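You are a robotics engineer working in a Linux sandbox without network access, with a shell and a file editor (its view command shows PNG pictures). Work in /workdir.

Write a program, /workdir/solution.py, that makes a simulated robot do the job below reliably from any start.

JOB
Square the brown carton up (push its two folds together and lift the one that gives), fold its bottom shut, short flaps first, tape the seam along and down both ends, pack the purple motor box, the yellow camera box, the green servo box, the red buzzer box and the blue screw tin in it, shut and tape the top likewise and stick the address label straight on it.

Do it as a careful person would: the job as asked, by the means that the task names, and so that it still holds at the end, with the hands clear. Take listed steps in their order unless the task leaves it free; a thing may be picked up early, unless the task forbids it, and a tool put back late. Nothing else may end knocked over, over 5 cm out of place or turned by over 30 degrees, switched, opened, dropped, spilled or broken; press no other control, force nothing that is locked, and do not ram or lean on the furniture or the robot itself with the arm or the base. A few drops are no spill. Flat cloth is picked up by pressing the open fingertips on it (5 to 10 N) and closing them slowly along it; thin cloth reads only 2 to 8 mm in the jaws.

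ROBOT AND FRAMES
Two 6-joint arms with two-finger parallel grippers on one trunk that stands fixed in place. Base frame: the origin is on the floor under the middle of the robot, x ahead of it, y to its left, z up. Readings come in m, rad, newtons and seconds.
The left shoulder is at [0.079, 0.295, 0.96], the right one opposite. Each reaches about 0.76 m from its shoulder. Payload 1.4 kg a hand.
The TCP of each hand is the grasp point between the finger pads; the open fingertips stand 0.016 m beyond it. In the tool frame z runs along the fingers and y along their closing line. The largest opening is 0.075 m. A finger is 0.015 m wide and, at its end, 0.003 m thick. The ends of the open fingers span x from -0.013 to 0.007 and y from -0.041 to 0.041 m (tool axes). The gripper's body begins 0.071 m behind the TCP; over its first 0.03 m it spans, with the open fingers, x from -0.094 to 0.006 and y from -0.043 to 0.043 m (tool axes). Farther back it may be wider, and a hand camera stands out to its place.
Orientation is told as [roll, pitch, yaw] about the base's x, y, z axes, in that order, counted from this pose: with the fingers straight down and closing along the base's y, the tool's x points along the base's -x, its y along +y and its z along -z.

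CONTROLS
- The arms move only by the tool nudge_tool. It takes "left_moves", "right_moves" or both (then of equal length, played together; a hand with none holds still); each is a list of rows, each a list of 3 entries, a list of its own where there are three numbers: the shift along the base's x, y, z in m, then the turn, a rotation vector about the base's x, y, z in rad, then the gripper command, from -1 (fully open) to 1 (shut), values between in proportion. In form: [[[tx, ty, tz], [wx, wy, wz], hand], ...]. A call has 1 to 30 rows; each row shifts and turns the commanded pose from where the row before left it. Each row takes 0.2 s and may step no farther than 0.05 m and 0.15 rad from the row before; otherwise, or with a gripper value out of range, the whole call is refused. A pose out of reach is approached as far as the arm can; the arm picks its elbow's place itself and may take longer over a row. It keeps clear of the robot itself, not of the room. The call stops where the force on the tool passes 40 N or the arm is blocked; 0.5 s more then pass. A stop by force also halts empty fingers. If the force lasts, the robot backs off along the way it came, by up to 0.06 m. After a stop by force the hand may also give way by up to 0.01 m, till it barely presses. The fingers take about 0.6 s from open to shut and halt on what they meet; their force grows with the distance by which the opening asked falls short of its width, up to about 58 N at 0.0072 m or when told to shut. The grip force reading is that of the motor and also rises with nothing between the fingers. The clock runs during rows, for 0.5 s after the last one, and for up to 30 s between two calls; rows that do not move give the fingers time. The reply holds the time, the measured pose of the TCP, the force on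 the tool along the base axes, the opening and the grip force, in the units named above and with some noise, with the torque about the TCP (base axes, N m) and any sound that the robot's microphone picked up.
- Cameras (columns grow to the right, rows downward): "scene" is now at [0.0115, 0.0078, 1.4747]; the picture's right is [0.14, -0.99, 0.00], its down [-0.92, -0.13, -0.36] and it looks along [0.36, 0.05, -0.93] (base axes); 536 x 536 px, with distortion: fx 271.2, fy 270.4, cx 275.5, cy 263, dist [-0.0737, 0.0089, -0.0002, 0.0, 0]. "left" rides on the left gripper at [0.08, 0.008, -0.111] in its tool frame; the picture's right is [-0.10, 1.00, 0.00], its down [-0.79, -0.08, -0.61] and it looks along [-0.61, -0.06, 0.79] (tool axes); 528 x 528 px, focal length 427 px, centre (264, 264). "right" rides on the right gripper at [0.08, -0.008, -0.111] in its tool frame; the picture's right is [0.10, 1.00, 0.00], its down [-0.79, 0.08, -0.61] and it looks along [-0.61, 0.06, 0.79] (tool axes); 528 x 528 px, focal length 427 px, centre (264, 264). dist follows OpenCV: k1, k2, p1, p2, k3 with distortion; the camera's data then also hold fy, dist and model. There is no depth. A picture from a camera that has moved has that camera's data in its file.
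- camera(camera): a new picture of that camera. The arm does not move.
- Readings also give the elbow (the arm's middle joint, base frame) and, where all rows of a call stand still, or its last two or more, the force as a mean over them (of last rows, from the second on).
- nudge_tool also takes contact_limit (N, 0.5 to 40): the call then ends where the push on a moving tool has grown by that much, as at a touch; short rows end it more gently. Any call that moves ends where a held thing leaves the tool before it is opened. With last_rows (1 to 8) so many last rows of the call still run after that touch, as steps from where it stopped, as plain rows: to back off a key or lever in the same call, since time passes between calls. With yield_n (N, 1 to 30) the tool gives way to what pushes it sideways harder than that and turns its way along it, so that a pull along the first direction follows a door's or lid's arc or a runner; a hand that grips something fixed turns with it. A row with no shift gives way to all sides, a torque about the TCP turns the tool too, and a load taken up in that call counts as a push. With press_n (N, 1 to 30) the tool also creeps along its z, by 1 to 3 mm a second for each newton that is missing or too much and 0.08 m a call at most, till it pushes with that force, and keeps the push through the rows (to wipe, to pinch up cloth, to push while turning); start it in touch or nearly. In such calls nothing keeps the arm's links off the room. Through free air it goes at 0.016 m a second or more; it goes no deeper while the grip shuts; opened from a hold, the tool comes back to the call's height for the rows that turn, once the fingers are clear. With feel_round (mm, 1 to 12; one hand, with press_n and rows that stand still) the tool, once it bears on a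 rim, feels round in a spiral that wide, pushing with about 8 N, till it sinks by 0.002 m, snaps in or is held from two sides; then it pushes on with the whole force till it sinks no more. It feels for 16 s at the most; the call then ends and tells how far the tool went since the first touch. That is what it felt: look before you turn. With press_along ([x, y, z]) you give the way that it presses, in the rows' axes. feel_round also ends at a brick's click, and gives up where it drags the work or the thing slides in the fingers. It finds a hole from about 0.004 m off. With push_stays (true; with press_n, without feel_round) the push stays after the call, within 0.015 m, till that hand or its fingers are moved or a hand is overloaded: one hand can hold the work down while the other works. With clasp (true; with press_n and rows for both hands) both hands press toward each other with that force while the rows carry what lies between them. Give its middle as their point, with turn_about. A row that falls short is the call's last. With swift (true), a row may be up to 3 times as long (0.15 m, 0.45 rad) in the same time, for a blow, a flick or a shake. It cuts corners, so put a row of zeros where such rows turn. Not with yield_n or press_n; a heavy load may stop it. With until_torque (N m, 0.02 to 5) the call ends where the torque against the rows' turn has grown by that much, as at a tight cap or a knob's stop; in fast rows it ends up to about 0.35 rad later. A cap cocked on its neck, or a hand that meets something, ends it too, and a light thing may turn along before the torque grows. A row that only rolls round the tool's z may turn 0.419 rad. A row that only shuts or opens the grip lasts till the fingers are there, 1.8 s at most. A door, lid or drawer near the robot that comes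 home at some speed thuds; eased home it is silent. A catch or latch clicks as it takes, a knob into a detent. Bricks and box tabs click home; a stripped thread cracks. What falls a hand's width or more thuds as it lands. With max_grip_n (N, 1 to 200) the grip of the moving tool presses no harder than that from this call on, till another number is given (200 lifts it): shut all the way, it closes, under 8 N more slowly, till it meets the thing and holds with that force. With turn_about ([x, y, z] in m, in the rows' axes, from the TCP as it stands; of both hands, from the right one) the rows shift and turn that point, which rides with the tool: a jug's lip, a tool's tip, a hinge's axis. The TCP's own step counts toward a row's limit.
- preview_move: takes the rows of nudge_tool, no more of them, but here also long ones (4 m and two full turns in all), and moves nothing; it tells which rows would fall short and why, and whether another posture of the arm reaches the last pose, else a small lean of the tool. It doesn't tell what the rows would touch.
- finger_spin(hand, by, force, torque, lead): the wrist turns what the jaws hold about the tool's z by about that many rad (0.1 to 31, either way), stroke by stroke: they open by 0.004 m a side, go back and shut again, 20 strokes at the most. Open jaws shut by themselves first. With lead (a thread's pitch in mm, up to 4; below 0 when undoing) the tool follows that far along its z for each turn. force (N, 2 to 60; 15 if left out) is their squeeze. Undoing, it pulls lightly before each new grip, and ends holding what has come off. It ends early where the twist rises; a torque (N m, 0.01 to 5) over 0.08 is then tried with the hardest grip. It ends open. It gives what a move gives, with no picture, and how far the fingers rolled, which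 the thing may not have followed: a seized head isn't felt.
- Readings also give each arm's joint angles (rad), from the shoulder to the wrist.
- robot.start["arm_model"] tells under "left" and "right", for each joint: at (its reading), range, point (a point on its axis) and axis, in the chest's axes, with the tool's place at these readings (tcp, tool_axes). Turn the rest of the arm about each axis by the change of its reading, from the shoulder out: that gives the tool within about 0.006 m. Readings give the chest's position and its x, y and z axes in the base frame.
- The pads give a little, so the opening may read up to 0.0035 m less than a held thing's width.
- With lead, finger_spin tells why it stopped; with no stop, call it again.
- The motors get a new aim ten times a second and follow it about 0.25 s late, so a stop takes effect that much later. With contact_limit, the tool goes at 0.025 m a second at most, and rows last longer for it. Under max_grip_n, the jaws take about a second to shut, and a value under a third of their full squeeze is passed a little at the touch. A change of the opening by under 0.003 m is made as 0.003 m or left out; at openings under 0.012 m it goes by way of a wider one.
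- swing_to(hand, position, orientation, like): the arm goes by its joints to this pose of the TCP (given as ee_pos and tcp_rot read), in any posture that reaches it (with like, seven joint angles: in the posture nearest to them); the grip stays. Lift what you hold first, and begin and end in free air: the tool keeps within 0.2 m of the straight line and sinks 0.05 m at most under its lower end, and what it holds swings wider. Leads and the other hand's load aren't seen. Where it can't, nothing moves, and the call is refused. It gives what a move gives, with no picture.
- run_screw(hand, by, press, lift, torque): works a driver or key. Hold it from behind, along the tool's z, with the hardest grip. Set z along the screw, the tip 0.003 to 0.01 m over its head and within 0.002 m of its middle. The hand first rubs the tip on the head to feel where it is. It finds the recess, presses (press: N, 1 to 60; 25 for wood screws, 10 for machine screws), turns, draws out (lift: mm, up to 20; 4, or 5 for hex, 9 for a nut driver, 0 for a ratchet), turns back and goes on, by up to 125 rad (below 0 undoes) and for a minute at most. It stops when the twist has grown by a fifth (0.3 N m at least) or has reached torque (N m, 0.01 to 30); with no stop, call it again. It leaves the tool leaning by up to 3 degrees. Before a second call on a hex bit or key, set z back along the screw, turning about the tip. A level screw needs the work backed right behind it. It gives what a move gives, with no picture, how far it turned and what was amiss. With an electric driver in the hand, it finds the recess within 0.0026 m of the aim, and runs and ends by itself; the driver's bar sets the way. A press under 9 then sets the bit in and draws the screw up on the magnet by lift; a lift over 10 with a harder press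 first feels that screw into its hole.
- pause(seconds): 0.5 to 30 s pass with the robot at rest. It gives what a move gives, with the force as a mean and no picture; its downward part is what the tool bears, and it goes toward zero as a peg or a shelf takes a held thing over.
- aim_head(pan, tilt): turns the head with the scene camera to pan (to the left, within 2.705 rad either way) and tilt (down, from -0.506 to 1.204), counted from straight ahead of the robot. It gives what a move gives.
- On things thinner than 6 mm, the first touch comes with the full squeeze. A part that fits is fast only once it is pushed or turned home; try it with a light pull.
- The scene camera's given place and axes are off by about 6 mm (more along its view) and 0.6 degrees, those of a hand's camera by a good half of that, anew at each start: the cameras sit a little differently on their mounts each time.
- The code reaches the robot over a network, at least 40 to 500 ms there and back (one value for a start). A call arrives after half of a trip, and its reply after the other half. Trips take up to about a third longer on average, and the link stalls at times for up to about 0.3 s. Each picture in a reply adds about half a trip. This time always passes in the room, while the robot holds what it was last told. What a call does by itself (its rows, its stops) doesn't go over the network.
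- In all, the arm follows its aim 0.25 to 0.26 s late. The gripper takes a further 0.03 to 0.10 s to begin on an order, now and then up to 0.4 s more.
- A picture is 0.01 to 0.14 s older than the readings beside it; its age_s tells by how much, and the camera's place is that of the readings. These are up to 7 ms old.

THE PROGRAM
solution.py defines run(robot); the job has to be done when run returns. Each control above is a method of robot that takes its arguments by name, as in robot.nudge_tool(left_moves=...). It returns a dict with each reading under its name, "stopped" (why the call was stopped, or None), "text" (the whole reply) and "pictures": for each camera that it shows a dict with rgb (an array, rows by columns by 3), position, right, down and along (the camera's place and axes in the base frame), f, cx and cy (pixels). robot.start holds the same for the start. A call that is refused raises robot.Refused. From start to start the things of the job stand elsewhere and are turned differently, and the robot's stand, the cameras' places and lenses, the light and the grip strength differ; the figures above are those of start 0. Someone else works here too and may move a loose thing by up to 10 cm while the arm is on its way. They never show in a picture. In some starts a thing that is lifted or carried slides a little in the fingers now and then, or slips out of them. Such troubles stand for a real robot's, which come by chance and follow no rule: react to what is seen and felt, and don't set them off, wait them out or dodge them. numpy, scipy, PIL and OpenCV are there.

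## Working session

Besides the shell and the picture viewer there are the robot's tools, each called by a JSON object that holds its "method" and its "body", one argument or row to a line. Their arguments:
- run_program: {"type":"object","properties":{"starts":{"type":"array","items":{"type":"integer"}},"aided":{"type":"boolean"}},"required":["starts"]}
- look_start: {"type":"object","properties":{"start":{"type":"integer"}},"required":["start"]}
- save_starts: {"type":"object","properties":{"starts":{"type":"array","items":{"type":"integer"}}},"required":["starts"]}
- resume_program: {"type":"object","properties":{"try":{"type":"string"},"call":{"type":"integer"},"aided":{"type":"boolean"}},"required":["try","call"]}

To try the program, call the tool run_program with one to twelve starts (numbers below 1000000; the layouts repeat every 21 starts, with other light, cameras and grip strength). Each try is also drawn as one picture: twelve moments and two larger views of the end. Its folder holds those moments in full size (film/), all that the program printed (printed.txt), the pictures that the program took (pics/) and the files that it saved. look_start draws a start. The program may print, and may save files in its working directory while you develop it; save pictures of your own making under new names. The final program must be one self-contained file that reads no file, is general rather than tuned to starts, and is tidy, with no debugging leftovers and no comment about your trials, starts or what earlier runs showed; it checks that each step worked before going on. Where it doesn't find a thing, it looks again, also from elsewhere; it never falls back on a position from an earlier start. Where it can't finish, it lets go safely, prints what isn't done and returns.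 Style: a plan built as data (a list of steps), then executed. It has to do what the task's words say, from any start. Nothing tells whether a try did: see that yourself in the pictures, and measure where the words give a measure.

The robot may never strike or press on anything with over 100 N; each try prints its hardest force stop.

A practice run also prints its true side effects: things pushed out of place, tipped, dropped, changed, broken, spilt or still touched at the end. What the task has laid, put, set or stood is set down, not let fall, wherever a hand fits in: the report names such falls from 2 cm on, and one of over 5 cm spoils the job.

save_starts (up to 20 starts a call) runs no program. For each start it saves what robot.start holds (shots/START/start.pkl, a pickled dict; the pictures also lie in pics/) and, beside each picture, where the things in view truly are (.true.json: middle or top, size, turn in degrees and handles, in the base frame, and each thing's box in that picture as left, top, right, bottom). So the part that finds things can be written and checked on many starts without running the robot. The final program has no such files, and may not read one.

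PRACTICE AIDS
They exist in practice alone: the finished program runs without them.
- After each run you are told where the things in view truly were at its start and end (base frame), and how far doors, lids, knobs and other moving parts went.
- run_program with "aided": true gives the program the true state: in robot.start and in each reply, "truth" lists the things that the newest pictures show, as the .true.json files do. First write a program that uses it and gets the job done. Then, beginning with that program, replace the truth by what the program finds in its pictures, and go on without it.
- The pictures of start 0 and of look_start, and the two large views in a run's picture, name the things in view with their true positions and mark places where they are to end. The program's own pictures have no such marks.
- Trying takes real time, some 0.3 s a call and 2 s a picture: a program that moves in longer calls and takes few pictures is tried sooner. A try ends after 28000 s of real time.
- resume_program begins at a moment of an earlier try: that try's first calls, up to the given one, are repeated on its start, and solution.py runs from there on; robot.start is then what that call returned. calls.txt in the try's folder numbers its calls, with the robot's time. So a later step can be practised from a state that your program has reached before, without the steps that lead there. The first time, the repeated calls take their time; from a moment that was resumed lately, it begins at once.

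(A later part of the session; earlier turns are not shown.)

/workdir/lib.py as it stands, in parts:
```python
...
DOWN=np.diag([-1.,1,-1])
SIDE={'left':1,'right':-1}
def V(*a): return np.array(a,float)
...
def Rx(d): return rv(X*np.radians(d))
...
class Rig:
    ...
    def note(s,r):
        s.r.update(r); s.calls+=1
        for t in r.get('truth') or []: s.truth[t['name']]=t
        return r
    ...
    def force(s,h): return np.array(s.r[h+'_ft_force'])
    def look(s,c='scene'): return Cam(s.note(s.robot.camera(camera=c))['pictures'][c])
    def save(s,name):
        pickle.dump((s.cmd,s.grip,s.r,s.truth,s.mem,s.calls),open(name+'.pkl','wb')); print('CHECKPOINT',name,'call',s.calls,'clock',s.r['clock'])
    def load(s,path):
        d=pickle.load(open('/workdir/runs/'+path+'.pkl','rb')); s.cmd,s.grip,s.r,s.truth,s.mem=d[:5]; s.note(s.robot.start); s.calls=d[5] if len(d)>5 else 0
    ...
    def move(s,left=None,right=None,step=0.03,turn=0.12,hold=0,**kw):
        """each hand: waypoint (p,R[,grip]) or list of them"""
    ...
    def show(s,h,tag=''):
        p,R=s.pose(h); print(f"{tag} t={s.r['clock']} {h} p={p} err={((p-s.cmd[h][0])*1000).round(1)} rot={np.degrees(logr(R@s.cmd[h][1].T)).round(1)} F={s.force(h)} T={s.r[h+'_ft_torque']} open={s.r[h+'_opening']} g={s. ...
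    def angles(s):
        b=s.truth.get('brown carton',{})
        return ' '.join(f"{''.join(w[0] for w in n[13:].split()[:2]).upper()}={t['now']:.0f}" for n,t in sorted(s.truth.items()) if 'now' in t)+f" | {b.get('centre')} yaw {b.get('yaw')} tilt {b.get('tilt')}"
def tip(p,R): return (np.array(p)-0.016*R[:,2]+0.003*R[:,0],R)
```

```bash
cd /workdir; cat >> lib.py <<'E'
def at(p,R,off): return (np.array(p)-R@np.array(off),R)
E
cat > solution.py <<'E'
import sys; sys.path.insert(0,'/workdir')
from lib import *
def run(robot):
    g=Rig(robot)
    g.note(robot.aim_head(pan=0,tilt=1.0))
    x=0.45
    RL=Rx(-30)@DOWN; RR=Rx(10)@DOWN
    L=V(x,0.232+0.010,0.74); R=V(x,-0.138-0.012,0.74); o=V(-0.003,0.0375,0.016)
    g.move(left=at(L+Z*0.15,RL,o)+(-1,),right=tip(R+Z*0.15,RR)+(0.95,))
    g.move(left=at(L+Z*0.025,RL,o),right=tip(R+Z*0.025,RR),hold=2)
    for h in SIDE:
        g.move(**{h:(g.cmd[h][0]-Z*0.05,None)},contact_limit=3); g.show(h,'touch')
    g.move(left=(g.cmd['left'][0]+V(0,-0.010,-0.001),None),right=(g.cmd['right'][0]+V(0,0.020,0.002),None),step=0.005,hold=2)
    g.save('a')
    g.move(left=(g.cmd['left'][0]-Y*0.012,None),right=(g.cmd['right'][0]+Y*0.012,None),step=0.004,hold=2)
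    g.look('left'); g.look(); print(g.force('left'),g.force('right'),g.angles())
    g.move(right=(g.cmd['right'][0]+V(0,0.001,0.02),None),step=0.01,hold=1)
    g.look(); print(g.force('left'),g.force('right'),g.angles())
    for i in range(6):
        if g.truth['brown carton left wall']['now']>5: break
        st=g.move(left=(g.cmd['left'][0]-Y*0.004,None),right=(g.cmd['right'][0]+Y*0.004,None),step=0.004,hold=2)
        g.look(); print(g.force('left'),g.force('right'),g.angles())
    g.look('left'); g.save('c')
E
```

```text
(no output)
```

{"method": "run_program", "body": {
  "starts": [4],
  "aided": true
}}

```text
start 4: the program ran to its end; ended at 23 s after 24 calls; force stops 0; side effects: pc carton is still touched; pc carton back is still touched; picture: runs/012_start4/film.png
truly, at the start (base frame, m): brown carton middle [0.453, 0.122, 0.742], turned -90.0 degrees; purple motor box middle [0.457, 0.342, 0.764], turned 11.0 degrees; brown carton inside top [0.414, 0.122, 0.818], turned -90.0 degrees; yellow camera box middle [0.638, -0.199, 0.758], turned -35.0 degrees; green servo box middle [0.503, -0.2, 0.757], turned -158.0 degrees; red buzzer box middle [0.374, 0.324, 0.753], turned 97.0 degrees; blue screw tin middle [0.631, -0.108, 0.756], turned -2.0 degrees; address label middle [0.608, 0.371, 0.815], turned -114.0 degrees; brown carton left bottom flap middle [0.373, 0.157, 0.748], turned to 0.0 degrees (shut 90.0, open 0.0); brown carton front bottom flap middle [0.37, 0.122, 0.742], turned to 0.0 degrees (shut 90.0, open 0.0); brown carton left wall middle [0.453, 0.157, 0.748], turned to 2.0 degrees (shut 90.0, open 0.0); brown carton left top flap middle [0.533, 0.158, 0.748], turned to 0.0 degrees (shut 90.0,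 open 0.0); red tape gun middle [0.534, -0.318, 0.769], turned 3.0 degrees; brown carton front top flap middle [0.537, 0.122, 0.742], turned to 0.0 degrees (shut 90.0, open 0.0); brown carton back bottom flap middle [0.37, -0.028, 0.751], turned to 0.0 degrees (shut 90.0, open 0.0); brown carton back wall middle [0.454, -0.028, 0.751], turned to 178.0 degrees (shut 90.0, open 0.0)
truly, at the end (base frame, m): brown carton middle [0.452, 0.127, 0.746], turned -90.0 degrees; purple motor box middle [0.457, 0.342, 0.764], turned 11.0 degrees; brown carton inside top [0.412, 0.13, 0.823], turned -90.0 degrees; yellow camera box middle [0.638, -0.199, 0.758], turned -35.0 degrees; green servo box middle [0.503, -0.2, 0.757], turned -158.0 degrees; red buzzer box middle [0.374, 0.324, 0.753], turned 97.0 degrees; blue screw tin middle [0.631, -0.108, 0.756], turned -2.0 degrees; address label middle [0.608, 0.371, 0.815], turned -114.0 degrees; brown carton left wall middle [0.452, 0.162, 0.751], turned to 2.0 degrees (shut 90.0, open 0.0); brown carton right wall middle [0.451, -0.058, 0.757], turned to 2.0 degrees (shut 90.0, open 0.0); brown carton left bottom flap middle [0.372, 0.163, 0.751], turned to 0.0 degrees (shut 90.0, open 0.0); brown carton left top flap middle [0.532, 0.162, 0.751], turned to 0.0 degrees (shut 90.0, open 0.0); brown carton right bottom flap middle [0.371, -0.057, 0.757], turned to -0.0 degrees (shut 90.0, open 0.0); brown carton front bottom flap middle [0.368, 0.127, 0.746], turned to 0.0 degrees (shut 90.0, open 0.0); brown carton back wall middle [0.451, -0.022, 0.762], turned to 178.0 degrees (shut 90.0, open 0.0); brown carton right top flap middle [0.531, -0.058, 0.757], turned to -0.0 degrees (shut 90.0, open 0.0)
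truly, parts that move: brown carton left bottom flap turns from 90 (shut) to 0 (open) degrees: 0 at the start, 0 to 0 on the way, 0 at the end; brown carton front bottom flap turns from 90 (shut) to 0 (open) degrees: 0 at the start, 0 to 0 on the way, 0 at the end; brown carton left wall turns from 90 (shut) to 0 (open) degrees: 2 at the start, 2 to 2 on the way, 2 at the end; brown carton left top flap turns from 90 (shut) to 0 (open) degrees: 0 at the start, 0 to 0 on the way, 0 at the end; brown carton front top flap turns from 90 (shut) to 0 (open) degrees: 0 at the start, 0 to 0 on the way, 0 at the end; brown carton back bottom flap turns from 90 (shut) to 0 (open) degrees: 0 at the start, 0 to 0 on the way, 0 at the end; brown carton back wall turns from 90 (shut) to 0 (open) degrees: 178 at the start, 178 to 178 on the way, 178 at the end; brown carton right wall turns from 90 (shut) to 0 (open) degrees: 2 at the start, 2 to 2 on the way, 2 at the end
  STOPPED stopped in row 2 (left hand): the force on the tool changed by as much as was asked; the comman
touch t=8.1 left p=[0.4459 0.2168 0.7735] err=[0. 0. 0.] rot=[0. 0. 0.] F=[0.3 0.  0.7] T=[0.1, -0.05, -0.04] open=0.0748 g=0.1
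  STOPPED stopped in row 2 (right hand): the force on the tool changed by as much as was asked; the comma
touch t=10.3 right p=[ 0.4457 -0.1536  0.758 ] err=[0. 0. 0.] rot=[0. 0. 0.] F=[-4.9 -0.7  0.3] T=[-0.01, 0.0, -0.01] open=0.0025 g=0.1
CHECKPOINT a call 6 clock 12.3
[3.8 8.1 7.9] [-5.4 -5.6  2.3] BB=0 BW=178 FB=0 FT=0 LB=0 LT=0 LW=2 RT=-0 RW=2 | [0.453, 0.128, 0.742] yaw -90.0 tilt 0
[3.1 6.6 7.5] [ 0.1 -2.9 -3.4] BB=0 BW=178 FB=0 FT=0 LB=0 LT=0 LW=2 RT=-0 RW=2 | [0.452, 0.127, 0.745] yaw -90.0 tilt 2
[-0.5  8.3  7.4] [ 2.2 -4.4 -2.1] BB=0 BW=178 FB=0 FT=0 LB=0 LT=0 LW=2 RT=-0 RW=2 | [0.452, 0.127, 0.746] yaw -90.0 tilt 2
[ 1.1 10.1  8.8] [-3.7 -7.9 -0.7] BB=0 BW=178 FB=0 FT=0 LB=0 LT=0 LW=2 RT=-0 RW=2 | [0.452, 0.127, 0.746] yaw -90.0 tilt 2
[ 1.6 12.1 12.3] [-6.4 -9.1  1. ] BB=0 BW=178 FB=0 FT=0 LB=0 LT=0 LW=2 RT=-0 RW=2 | [0.452, 0.127, 0.747] yaw -90.0 tilt 3
[ 4.2 12.  11.1] [ -5.8 -10.    1.3] BB=0 BW=178 FB=0 FT=0 LB=0 LT=0 LW=2 RT=-0 RW=2 | [0.452, 0.127, 0.747] yaw -90.0 tilt 2
[ 4.4 13.3 12.9] [ -6.8 -12.2   1.4] BB=0 BW=178 FB=0 FT=0 LB=0 LT=0 LW=2 RT=-0 RW=2 | [0.452, 0.127, 0.746] yaw -90.0 tilt 2
[ 3.5 14.8 14.3] [ -6.1 -13.    2.6] BB=0 BW=178 FB=0 FT=0 LB=0 LT=0 LW=2 RT=-0 RW=2 | [0.452, 0.127, 0.746] yaw -90.0 tilt 2
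CHECKPOINT c call 24 clock 23.2
```

```bash
cd /workdir; cat > solution.py <<'E'
import sys; sys.path.insert(0,'/workdir')
from lib import *
def run(robot):
    g=Rig(robot); g.load('012_start4/c')
    for i in range(10):
        st=g.move(left=(g.cmd['left'][0]+V(0,-0.005,0.0025),None),right=(g.cmd['right'][0]+Y*0.005,None),step=0.006,hold=2)
        g.look(); print(g.force('left'),g.force('right'),g.truth['brown carton left wall']['now'],g.truth['brown carton']['tilt'])
        if st or g.truth['brown carton left wall']['now']>5: break
    g.look('left'); g.look('right'); g.save('c')
E
python3 - <<'E'
from PIL import Image
a=Image.open('runs/005_start20/pics/051_right.png').crop((0,290,528,480)).resize((1584,570),Image.BICUBIC)
import glob
b=Image.open(sorted(glob.glob('runs/012_start4/pics/*left.png'))[-1]).crop((200,0,528,260)).resize((984,780),Image.BICUBIC)
W=Image.new('RGB',(1584,1350)); W.paste(a,(0,0)); W.paste(b,(0,570)); W.point(lambda v:int(255*(v/255)**0.7)).resize((1188,1012)).save('v/a.png')
E
```

```text
(no output)
```

View /workdir/v/a.png

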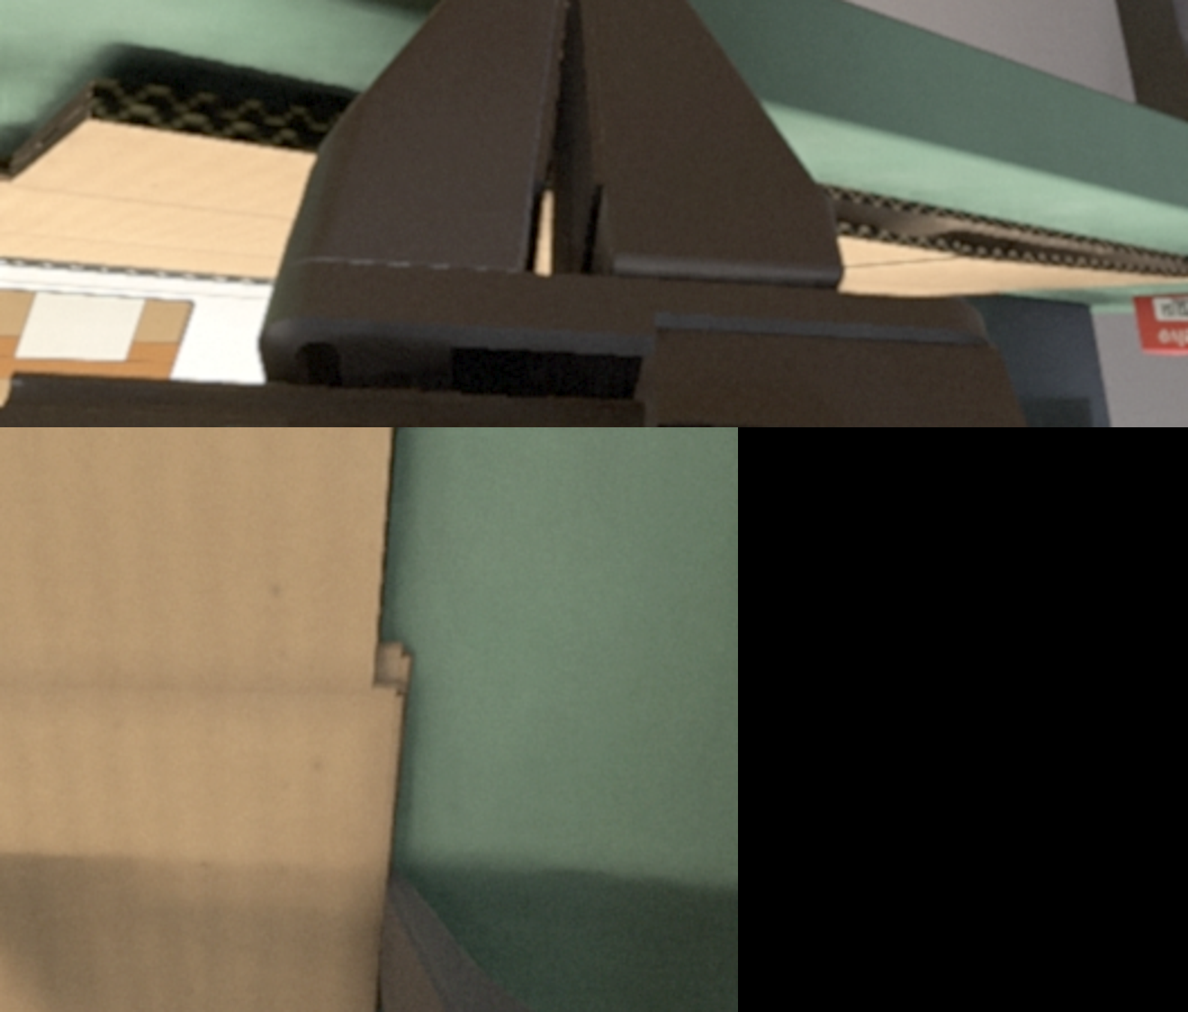

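{"method": "resume_program", "body": {
  "try": "012_start4",
  "call": 24,
  "aided": true
}}

```text
start 4: the program ran to its end; ended at 37 s after 22 calls; force stops 0; side effects: pc carton is still touched; pc carton left is still touched; pc carton back is still touched; picture: runs/013_start4/film.png
truly, at the start (base frame, m): brown carton middle [0.453, 0.122, 0.742], turned -90.0 degrees; purple motor box middle [0.457, 0.342, 0.764], turned 11.0 degrees; brown carton inside top [0.414, 0.122, 0.818], turned -90.0 degrees; yellow camera box middle [0.638, -0.199, 0.758], turned -35.0 degrees; green servo box middle [0.503, -0.2, 0.757], turned -158.0 degrees; red buzzer box middle [0.374, 0.324, 0.753], turned 97.0 degrees; blue screw tin middle [0.631, -0.108, 0.756], turned -2.0 degrees; address label middle [0.608, 0.371, 0.815], turned -114.0 degrees; brown carton left bottom flap middle [0.373, 0.157, 0.748], turned to 0.0 degrees (shut 90.0, open 0.0); brown carton front bottom flap middle [0.37, 0.122, 0.742], turned to 0.0 degrees (shut 90.0, open 0.0); brown carton left wall middle [0.453, 0.157, 0.748], turned to 2.0 degrees (shut 90.0, open 0.0); brown carton left top flap middle [0.533, 0.158, 0.748], turned to 0.0 degrees (shut 90.0, open 0.0); red tape gun middle [0.534, -0.318, 0.769], turned 3.0 degrees; brown carton front top flap middle [0.537, 0.122, 0.742], turned to 0.0 degrees (shut 90.0, open 0.0); brown carton back bottom flap middle [0.37, -0.028, 0.751], turned to 0.0 degrees (shut 90.0, open 0.0); brown carton back wall middle [0.454, -0.028, 0.751], turned to 178.0 degrees (shut 90.0, open 0.0)
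truly, at the end (base frame, m): brown carton middle [0.447, 0.123, 0.751], turned -91.0 degrees; purple motor box middle [0.457, 0.342, 0.764], turned 11.0 degrees; brown carton inside top [0.408, 0.126, 0.828], turned -91.0 degrees; yellow camera box middle [0.638, -0.199, 0.758], turned -35.0 degrees; green servo box middle [0.503, -0.2, 0.757], turned -158.0 degrees; red buzzer box middle [0.374, 0.324, 0.753], turned 97.0 degrees; blue screw tin middle [0.631, -0.108, 0.756], turned -2.0 degrees; address label middle [0.608, 0.371, 0.815], turned -114.0 degrees; brown carton left wall middle [0.448, 0.158, 0.757], turned to 2.0 degrees (shut 90.0, open 0.0); brown carton left bottom flap middle [0.368, 0.16, 0.757], turned to 0.0 degrees (shut 90.0, open 0.0); brown carton left top flap middle [0.527, 0.157, 0.756], turned to 0.0 degrees (shut 90.0, open 0.0); brown carton front bottom flap middle [0.363, 0.125, 0.752], turned to -0.0 degrees (shut 90.0, open 0.0); brown carton right bottom flap middle [0.364, -0.06, 0.76], turned to -0.0 degrees (shut 90.0, open 0.0); brown carton back wall middle [0.445, -0.026, 0.765], turned to 178.0 degrees (shut 90.0, open 0.0); brown carton back bottom flap middle [0.361, -0.025, 0.766], turned to 0.0 degrees (shut 90.0, open 0.0); brown carton back top flap middle [0.528, -0.028, 0.765], turned to 0.0 degrees (shut 90.0, open 0.0)
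truly, parts that move: brown carton left bottom flap turns from 90 (shut) to 0 (open) degrees: 0 at the start, 0 to 0 on the way, 0 at the end; brown carton front bottom flap turns from 90 (shut) to 0 (open) degrees: 0 at the start, 0 to 0 on the way, -0 at the end; brown carton left wall turns from 90 (shut) to 0 (open) degrees: 2 at the start, 2 to 2 on the way, 2 at the end; brown carton left top flap turns from 90 (shut) to 0 (open) degrees: 0 at the start, 0 to 0 on the way, 0 at the end; brown carton front top flap turns from 90 (shut) to 0 (open) degrees: 0 at the start, 0 to 0 on the way, -0 at the end; brown carton back bottom flap turns from 90 (shut) to 0 (open) degrees: 0 at the start, 0 to 0 on the way, 0 at the end; brown carton back wall turns from 90 (shut) to 0 (open) degrees: 178 at the start, 178 to 178 on the way, 178 at the end; brown carton right wall turns from 90 (shut) to 0 (open) degrees: 2 at the start, 2 to 2 on the way, 2 at the end
[ 0.7 15.4 11.5] [ -5.9 -14.7   1. ] 2.0 2
[ 4.8 16.   9.4] [ -6.5 -17.4   1. ] 2.0 2
[-2.  17.6  4.1] [ -6.6 -18.    2.5] 2.0 2
[-2.  18.3  2.7] [ -6.3 -18.7   1.4] 2.0 2
[-1.8 20.  -0.4] [ -3.  -18.9   1.5] 2.0 2
[-1.6 19.8 -3.6] [ -6.4 -22.8   2.2] 2.0 2
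[-0.3 20.9 -4.7] [ -6.3 -24.9   1.8] 2.0 2
[ 1.  22.6 -6. ] [ -6.8 -26.2   1.8] 2.0 2
[ 0.8 23.8 -6. ] [ -7.5 -27.5   1.9] 2.0 2
[-1.4 25.1 -5.4] [ -5.7 -28.5   2.1] 2.0 2
CHECKPOINT c call 46 clock 36.3
```

```bash
cd /workdir; cat > solution.py <<'E'
import sys; sys.path.insert(0,'/workdir')
from lib import *
def run(robot):
    g=Rig(robot)
    g.note(robot.aim_head(pan=0,tilt=1.0))
    x=0.45
    RL=Rx(-12)@DOWN; RR=Rx(27)@DOWN
    L=V(x,0.232+0.010,0.74); R=V(x-0.01,-0.138-0.010,0.74)
    g.move(left=tip(L+Z*0.15,RL)+(1,),right=tip(R+Z*0.15,RR)+(1,))
    g.move(left=tip(L+Z*0.025,RL),right=tip(R+Z*0.025,RR),hold=2)
    for h in SIDE:
        g.move(**{h:(g.cmd[h][0]-Z*0.05,None)},contact_limit=3); g.show(h,'touch')
    g.move(left=(g.cmd['left'][0]+V(0,-0.010,-0.001),None),right=(g.cmd['right'][0]+V(0,0.020,0.002),None),step=0.005,hold=2)
    g.save('a')
    g.move(left=(g.cmd['left'][0]-Y*0.008,None),right=(g.cmd['right'][0]+Y*0.008,None),step=0.004,hold=2)
    g.move(right=(g.cmd['right'][0]+V(0,0.001,0.02),None),step=0.01,hold=1)
    for i in range(12):
        g.look(); print(g.force('left'),g.force('right'),g.r['left_tcp_rot'][0],g.r['right_tcp_rot'][0],g.truth['brown carton left wall']['now'],g.truth['brown carton']['tilt'])
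        if g.truth['brown carton left wall']['now']>5: break
        st=g.move(left=(g.cmd['left'][0]-Y*0.005,Rx(-1)@g.cmd['left'][1]),right=(g.cmd['right'][0]+Y*0.005,Rx(1)@g.cmd['right'][1]),step=0.006,hold=2)
        if st: break
    g.look('left');g.look('right'); g.save('c')
E
```

```text
(no output)
```

{"method": "run_program", "body": {
  "starts": [4],
  "aided": true
}}

```text
start 4: the program ran to its end; ended at 31 s after 34 calls; force stops 0; side effects: pc carton right is still touched; pc carton left is still touched; picture: runs/014_start4/film.png
truly, at the start (base frame, m): brown carton middle [0.453, 0.122, 0.742], turned -90.0 degrees; purple motor box middle [0.457, 0.342, 0.764], turned 11.0 degrees; brown carton inside top [0.414, 0.122, 0.818], turned -90.0 degrees; yellow camera box middle [0.638, -0.199, 0.758], turned -35.0 degrees; green servo box middle [0.503, -0.2, 0.757], turned -158.0 degrees; red buzzer box middle [0.374, 0.324, 0.753], turned 97.0 degrees; blue screw tin middle [0.631, -0.108, 0.756], turned -2.0 degrees; address label middle [0.608, 0.371, 0.815], turned -114.0 degrees; brown carton left bottom flap middle [0.373, 0.157, 0.748], turned to 0.0 degrees (shut 90.0, open 0.0); brown carton front bottom flap middle [0.37, 0.122, 0.742], turned to 0.0 degrees (shut 90.0, open 0.0); brown carton left wall middle [0.453, 0.157, 0.748], turned to 2.0 degrees (shut 90.0, open 0.0); brown carton left top flap middle [0.533, 0.158, 0.748], turned to 0.0 degrees (shut 90.0, open 0.0); red tape gun middle [0.534, -0.318, 0.769], turned 3.0 degrees; brown carton front top flap middle [0.537, 0.122, 0.742], turned to 0.0 degrees (shut 90.0, open 0.0); brown carton back bottom flap middle [0.37, -0.028, 0.751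], turned to 0.0 degrees (shut 90.0, open 0.0); brown carton back wall middle [0.454, -0.028, 0.751], turned to 178.0 degrees (shut 90.0, open 0.0)
truly, at the end (base frame, m): brown carton middle [0.453, 0.129, 0.742], turned -90.0 degrees; purple motor box middle [0.457, 0.342, 0.764], turned 11.0 degrees; brown carton inside top [0.413, 0.13, 0.818], turned -90.0 degrees; yellow camera box middle [0.638, -0.199, 0.758], turned -35.0 degrees; green servo box middle [0.503, -0.2, 0.757], turned -158.0 degrees; red buzzer box middle [0.374, 0.324, 0.753], turned 97.0 degrees; blue screw tin middle [0.631, -0.108, 0.756], turned -2.0 degrees; address label middle [0.608, 0.371, 0.815], turned -114.0 degrees; brown carton left wall middle [0.453, 0.164, 0.748], turned to 2.0 degrees (shut 90.0, open 0.0); brown carton right wall middle [0.452, -0.056, 0.744], turned to 2.0 degrees (shut 90.0, open 0.0); brown carton right bottom flap middle [0.372, -0.055, 0.744], turned to -0.0 degrees (shut 90.0, open 0.0); brown carton left bottom flap middle [0.373, 0.165, 0.748], turned to 0.0 degrees (shut 90.0, open 0.0); brown carton left top flap middle [0.533, 0.164, 0.748], turned to 0.0 degrees (shut 90.0, open 0.0); brown carton back wall middle [0.452, -0.021, 0.751], turned to 178.0 degrees (shut 90.0, open 0.0); brown carton back bottom flap middle [0.368, -0.02, 0.751], turned to 0.0 degrees (shut 90.0, open 0.0); brown carton front bottom flap middle [0.369, 0.13, 0.742], turned to 0.1 degrees (shut 90.0, open 0.0)
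truly, parts that move: brown carton left bottom flap turns from 90 (shut) to 0 (open) degrees: 0 at the start, 0 to 0 on the way, 0 at the end; brown carton front bottom flap turns from 90 (shut) to 0 (open) degrees: 0 at the start, 0 to 0.1 on the way, 0.1 at the end; brown carton left wall turns from 90 (shut) to 0 (open) degrees: 2 at the start, 2 to 2 on the way, 2 at the end; brown carton left top flap turns from 90 (shut) to 0 (open) degrees: 0 at the start, 0 to 0 on the way, 0 at the end; brown carton front top flap turns from 90 (shut) to 0 (open) degrees: 0 at the start, 0 to 0 on the way, 0 at the end; brown carton back bottom flap turns from 90 (shut) to 0 (open) degrees: 0 at the start, 0 to 0 on the way, 0 at the end; brown carton back wall turns from 90 (shut) to 0 (open) degrees: 178 at the start, 178 to 178 on the way, 178 at the end; brown carton right wall turns from 90 (shut) to 0 (open) degrees: 2 at the start, 2 to 2 on the way, 2 at the end
  STOPPED stopped in row 2 (left hand): the force on the tool changed by as much as was asked; the comman
touch t=8.2 left p=[0.4459 0.244  0.7556] err=[0. 0. 0.] rot=[0. 0. 0.] F=[0.1 0.2 1.3] T=[0.0, -0.05, -0.02] open=0.0 g=38.0
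  STOPPED stopped in row 2 (right hand): the force on the tool changed by as much as was asked; the comma
touch t=10.3 right p=[ 0.4354 -0.1557  0.7569] err=[0. 0. 0.] rot=[0. 0. 0.] F=[ 4.9 -1.1  0.8] T=[0.01, 0.05, 0.0] open=0.0 g=41.6
CHECKPOINT a call 6 clock 12.3
[0.2 5.  4.2] [ 0.8 -2.1 -3.2] -0.161 0.447 2.0 2
[-0.4  8.3  4.9] [ 3.6 -3.2 -2.1] -0.159 0.442 2.0 2
[5.3 9.1 7.7] [ 2.9 -5.7 -1.1] -0.155 0.438 2.0 2
[-3.3 10.9  9.3] [-1.3 -7.  -0.1] -0.152 0.431 2.0 2
[ 5.5 14.  10.8] [ 0.6 -9.6  1.1] -0.152 0.431 2.0 2
[ 5.7 15.  13.5] [ -2.1 -11.6   2. ] -0.147 0.426 2.0 1
[-3.  17.  12.4] [ -4.4 -14.2   1.9] -0.138 0.422 2.0 1
[-1.6 17.9 15.1] [  0.9 -15.5   2.5] -0.138 0.417 2.0 1
[ 0.1 19.9 17.2] [  0.1 -17.4   1.8] -0.133 0.412 2.0 0
[ 4.  20.9 18.9] [ -3.  -19.4   4.2] -0.133 0.407 2.0 0
[ 4.9 24.1 21.7] [ -3.8 -23.    6.6] -0.133 0.407 2.0 0
[-0.3 26.6 22.2] [  0.7 -25.1  10.8] -0.124 0.408 2.0 0
CHECKPOINT c call 34 clock 30.8
```

```bash
cd /workdir && cat lib.py && cat solution.py
```

```text
import numpy as np, cv2, pickle, json
from scipy.spatial.transform import Rotation as Rot
np.set_printoptions(precision=4,suppress=True,linewidth=170)
TABLE=0.74
X,Y,Z=np.eye(3)
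DOWN=np.diag([-1.,1,-1])
SIDE={'left':1,'right':-1}
def V(*a): return np.array(a,float)
def unit(v): v=np.asarray(v,float); return v/np.linalg.norm(v)
def rv(v): return Rot.from_rotvec(v).as_matrix()
def logr(R): return Rot.from_matrix(R).as_rotvec()
def Rx(d): return rv(X*np.radians(d))
def Ry(d): return rv(Y*np.radians(d))
def Rz(d): return rv(Z*np.radians(d))
def from_rpy(a): return Rot.from_euler('xyz',a).as_matrix()@DOWN
def to_rpy(R): return Rot.from_matrix(R@DOWN).as_euler('xyz').tolist()
def tool(z,x):
    z=unit(z); x=unit(np.asarray(x,float)-z*np.dot(x,z)); return np.c_[x,np.cross(z,x),z]
QLO=V(-2.583,-1.536,0.035,-1.536,0.035,-2.059); QHI=V(3.019,2.059,3.054,1.536,3.107,2.059)
L1,L2,A2=0.264,np.hypot(0.245,0.06),np.arctan2(0.06,0.245)
T0=np.array([[0,0,1.],[0,1,0],[-1,0,0]])
def ik(h,p,R):
    s=SIDE[h]
    w=p-0.1663*R[:,2]-0.044*R[:,0]-V(0.06,0.3*s,0.96)
    az=np.arctan2(w[1],w[0])
    M=rv(-Z*az)@R@T0.T
    pitch=np.arctan2(-M[2,0],M[0,0]); yaw=np.arcsin(np.clip(M[1,0],-1,1)); roll=np.arctan2(-M[1,2],M[1,1])
    r=np.hypot(w[0],w[1])-0.02-0.074*np.cos(pitch); z=w[2]+0.074*np.sin(pitch)
    d=np.hypot(r,z); c=(d*d-L1*L1-L2*L2)/(2*L1*L2)
    if abs(c)>1: return None
    bend=np.arccos(c)
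    q2=np.arctan2(r,z)-np.arctan2(L2*np.sin(bend),L1+L2*np.cos(bend))
    q3=bend+A2
    return V(-s*az,q2,q3,pitch-q2-q3+np.pi/2,np.pi/2+s*yaw,-s*roll)
def chain(h,q):
    s=SIDE[h]
    R=rv(-s*q[0]*Z); p0=V(0.06,0.3*s,0.96); p1=p0+R@V(0.02,0,0)
    R=R@rv(Y*q[1]); ay=R[:,1]; p2=p1+R@V(0,0,0.264)
    R=R@rv(Y*(q[2]-np.pi/2)); p3=p2+R@V(0.245,0,0.06)
    R=R@rv(Y*q[3]); p4=p3+R@V(0.074,0,0); a5=s*R[:,2]
    R=R@rv(s*Z*(q[4]-np.pi/2)); a6=-s*R[:,0]
    R=R@rv(-s*X*q[5]); p=p4+R@V(0.1663,0,-0.044)
    return np.array([p0,p1,p2,p3,p4,p4]),np.array([-s*Z,ay,ay,ay,a5,a6]),p,R@T0
def fk(h,q): return chain(h,q)[2:]
def jac(h,q):
    P,A,p,R=chain(h,q); return np.vstack([np.cross(A,p-P).T,A.T])
def margin(h,p,R):
    q=ik(h,p,R)
    if q is None: return -9
    return min((q-QLO).min(),(QHI-q).min(),q[2]-A2-0.2)
def grip_for(w): return float(np.clip(1-2*w/0.075,-1,1))

class Cam:
    def __init__(s,d):
        s.rgb=d.get('rgb'); s.p=np.array(d['position'],float)
        s.R=Rot.from_matrix(np.array([d['right'],d['down'],d['along']],float).T).as_matrix()
        s.K=np.array([[d['f'],0,d['cx']],[0,d.get('fy',d['f']),d['cy']],[0,0,1.]]); s.dist=np.array(d.get('dist',np.zeros(5)),float)
    def project(s,P):
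        c=(np.asarray(P,float)-s.p)@s.R; x=c[...,:2]/c[...,2:]; r2=(x*x).sum(-1,keepdims=True)
        x=x*(1+s.dist[0]*r2+s.dist[1]*r2*r2)
        return x*[s.K[0,0],s.K[1,1]]+s.K[:2,2]
    def ray(s,uv):
        d=(np.asarray(uv,float)-s.K[:2,2])/[s.K[0,0],s.K[1,1]]; x=d.copy()
        for _ in range(8):
            r2=(x*x).sum(-1,keepdims=True); x=d/(1+s.dist[0]*r2+s.dist[1]*r2*r2)
        return np.concatenate([x,np.ones_like(x[...,:1])],-1)@s.R.T
    def hit(s,uv,z):
        r=s.ray(uv); return s.p+r*((z-s.p[2])/r[...,2:])
def load_cam(path):
    d=json.load(open(path[:-4]+'.json')); d['rgb']=cv2.imread(path)[...,::-1].copy(); return Cam(d)

class Rig:
    def __init__(s,robot):
        s.robot=robot; s.r=dict(robot.start); s.truth={}; s.calls=-1; s.mem={}; s.note(robot.start)
        s.cmd={h:s.pose(h) for h in SIDE}; s.grip={h:grip_for(s.r[h+'_opening']) for h in SIDE}
    def note(s,r):
        s.r.update(r); s.calls+=1
        for t in r.get('truth') or []: s.truth[t['name']]=t
        return r
    def pose(s,h): return np.array(s.r[h+'_ee_pos']),from_rpy(s.r[h+'_tcp_rot'])
    def q(s,h): return np.delete(np.array(s.r[h+'_joint angles']),2)
    def force(s,h): return np.array(s.r[h+'_ft_force'])
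    def look(s,c='scene'): return Cam(s.note(s.robot.camera(camera=c))['pictures'][c])
    def save(s,name):
        pickle.dump((s.cmd,s.grip,s.r,s.truth,s.mem,s.calls),open(name+'.pkl','wb')); print('CHECKPOINT',name,'call',s.calls,'clock',s.r['clock'])
    def load(s,path):
        d=pickle.load(open('/workdir/runs/'+path+'.pkl','rb')); s.cmd,s.grip,s.r,s.truth,s.mem=d[:5]; s.note(s.robot.start); s.calls=d[5] if len(d)>5 else 0
    def swing(s,h,p,R):
        s.note(s.robot.swing_to(hand=h,position=[float(a) for a in p],orientation=to_rpy(R))); s.cmd[h]=(np.array(p,float),R)
    def move(s,left=None,right=None,step=0.03,turn=0.12,hold=0,**kw):
        """each hand: waypoint (p,R[,grip]) or list of them"""
        way={h:(w if isinstance(w,list) else [w]) for h,w in (('left',left),('right',right)) if w is not None}
        n=max(len(w) for w in way.values()); rows={h:[] for h in way}; cur={h:s.cmd[h]+(s.grip[h],) for h in way}; track={h:[] for h in way}
        for i in range(n):
            seg={}
            for h,w in way.items():
                t=w[min(i,len(w)-1)]; p,R,g=cur[h]
                t=(p if t[0] is None else np.array(t[0],float),R if t[1] is None else t[1],t[2] if len(t)>2 else g)
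                seg[h]=(t[0]-p,logr(t[1]@R.T),t[2]); 
            k=max(1,*[int(np.ceil(max(np.linalg.norm(d)/step,np.linalg.norm(w)/turn)-1e-6)) for d,w,g in seg.values()])
            for h,(d,w,g) in seg.items():
                for j in range(k):
                    rows[h].append([(d/k).tolist(),(w/k).tolist(),float(g)]); cur[h]=(cur[h][0]+d/k,rv(w/k)@cur[h][1],g); track[h].append(cur[h])
        for h in way:
            rows[h]+=[[[0,0,0],[0,0,0],float(cur[h][2])]]*hold; track[h]+=[cur[h]]*hold
        N=len(next(iter(rows.values())))
        for a in range(0,N,30):
            r=s.note(s.robot.nudge_tool(**{h+'_moves':rows[h][a:a+30] for h in way},**kw))
            for h in way:
                t=track[h][min(a+30,N)-1]; s.cmd[h]=t[:2]; s.grip[h]=t[2]
            if r['stopped']:
                print('  STOPPED',r['stopped'][:95])
                for h in way: s.cmd[h]=s.pose(h)
                return r['stopped']
    def hand(s,h,w,hold=3,**kw): return s.move(**{h:(None,None,grip_for(w))},hold=hold,**kw)
    def show(s,h,tag=''):
        p,R=s.pose(h); print(f"{tag} t={s.r['clock']} {h} p={p} err={((p-s.cmd[h][0])*1000).round(1)} rot={np.degrees(logr(R@s.cmd[h][1].T)).round(1)} F={s.force(h)} T={s.r[h+'_ft_torque']} open={s.r[h+'_opening']} g={s.r[h+'_grasp_force']}")
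    def angles(s):
        b=s.truth.get('brown carton',{})
        return ' '.join(f"{''.join(w[0] for w in n[13:].split()[:2]).upper()}={t['now']:.0f}" for n,t in sorted(s.truth.items()) if 'now' in t)+f" | {b.get('centre')} yaw {b.get('yaw')} tilt {b.get('tilt')}"
def tip(p,R): return (np.array(p)-0.016*R[:,2]+0.003*R[:,0],R)
def at(p,R,off): return (np.array(p)-R@np.array(off),R)
import sys; sys.path.insert(0,'/workdir')
from lib import *
def run(robot):
    g=Rig(robot)
    g.note(robot.aim_head(pan=0,tilt=1.0))
    x=0.45
    RL=Rx(-12)@DOWN; RR=Rx(27)@DOWN
    L=V(x,0.232+0.010,0.74); R=V(x-0.01,-0.138-0.010,0.74)
    g.move(left=tip(L+Z*0.15,RL)+(1,),right=tip(R+Z*0.15,RR)+(1,))
    g.move(left=tip(L+Z*0.025,RL),right=tip(R+Z*0.025,RR),hold=2)
    for h in SIDE:
        g.move(**{h:(g.cmd[h][0]-Z*0.05,None)},contact_limit=3); g.show(h,'touch')
    g.move(left=(g.cmd['left'][0]+V(0,-0.010,-0.001),None),right=(g.cmd['right'][0]+V(0,0.020,0.002),None),step=0.005,hold=2)
    g.save('a')
    g.move(left=(g.cmd['left'][0]-Y*0.008,None),right=(g.cmd['right'][0]+Y*0.008,None),step=0.004,hold=2)
    g.move(right=(g.cmd['right'][0]+V(0,0.001,0.02),None),step=0.01,hold=1)
    for i in range(12):
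        g.look(); print(g.force('left'),g.force('right'),g.r['left_tcp_rot'][0],g.r['right_tcp_rot'][0],g.truth['brown carton left wall']['now'],g.truth['brown carton']['tilt'])
        if g.truth['brown carton left wall']['now']>5: break
        st=g.move(left=(g.cmd['left'][0]-Y*0.005,Rx(-1)@g.cmd['left'][1]),right=(g.cmd['right'][0]+Y*0.005,Rx(1)@g.cmd['right'][1]),step=0.006,hold=2)
        if st: break
    g.look('left');g.look('right'); g.save('c')
```

View /workdir/start0/pics/000_scene.png

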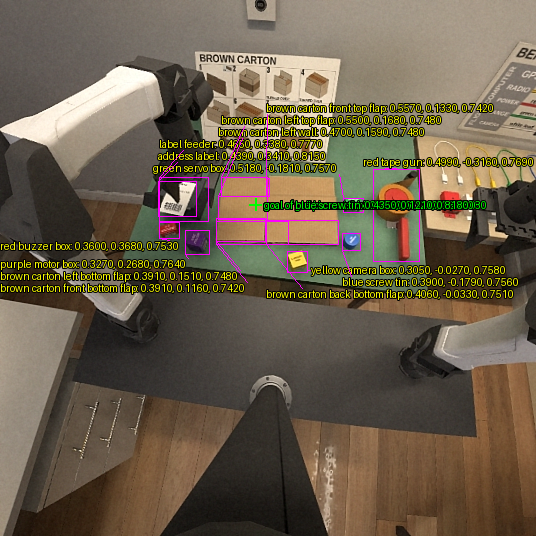

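```bash
cd /workdir && ls shots/4/pics && python3 -c "
import json
for t in json.load(open('shots/4/pics/000_scene.true.json')): print(t)
" 2>/dev/null || cat shots/4/pics/*scene.true.json; ls runs v; cat runs/014_start4/printed.txt | tail -30
```

```text
000_left.json
000_left.png
000_left.true.json
000_right.json
000_right.png
000_right.true.json
000_scene.json
000_scene.png
000_scene.true.json
time_s
things
runs:
003_start0
004_start0
005_start20
006_start8
007_start8
008_start4
009_start4
010_start4
011_start4
012_start4
013_start4
014_start4

v:
a.png
b.png
c.png
  STOPPED stopped in row 2 (left hand): the force on the tool changed by as much as was asked; the comman
touch t=8.2 left p=[0.4459 0.244  0.7556] err=[0. 0. 0.] rot=[0. 0. 0.] F=[0.1 0.2 1.3] T=[0.0, -0.05, -0.02] open=0.0 g=38.0
  STOPPED stopped in row 2 (right hand): the force on the tool changed by as much as was asked; the comma
touch t=10.3 right p=[ 0.4354 -0.1557  0.7569] err=[0. 0. 0.] rot=[0. 0. 0.] F=[ 4.9 -1.1  0.8] T=[0.01, 0.05, 0.0] open=0.0 g=41.6
CHECKPOINT a call 6 clock 12.3
[0.2 5.  4.2] [ 0.8 -2.1 -3.2] -0.161 0.447 2.0 2
[-0.4  8.3  4.9] [ 3.6 -3.2 -2.1] -0.159 0.442 2.0 2
[5.3 9.1 7.7] [ 2.9 -5.7 -1.1] -0.155 0.438 2.0 2
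[-3.3 10.9  9.3] [-1.3 -7.  -0.1] -0.152 0.431 2.0 2
[ 5.5 14.  10.8] [ 0.6 -9.6  1.1] -0.152 0.431 2.0 2
[ 5.7 15.  13.5] [ -2.1 -11.6   2. ] -0.147 0.426 2.0 1
[-3.  17.  12.4] [ -4.4 -14.2   1.9] -0.138 0.422 2.0 1
[-1.6 17.9 15.1] [  0.9 -15.5   2.5] -0.138 0.417 2.0 1
[ 0.1 19.9 17.2] [  0.1 -17.4   1.8] -0.133 0.412 2.0 0
[ 4.  20.9 18.9] [ -3.  -19.4   4.2] -0.133 0.407 2.0 0
[ 4.9 24.1 21.7] [ -3.8 -23.    6.6] -0.133 0.407 2.0 0
[-0.3 26.6 22.2] [  0.7 -25.1  10.8] -0.124 0.408 2.0 0
CHECKPOINT c call 34 clock 30.8
```

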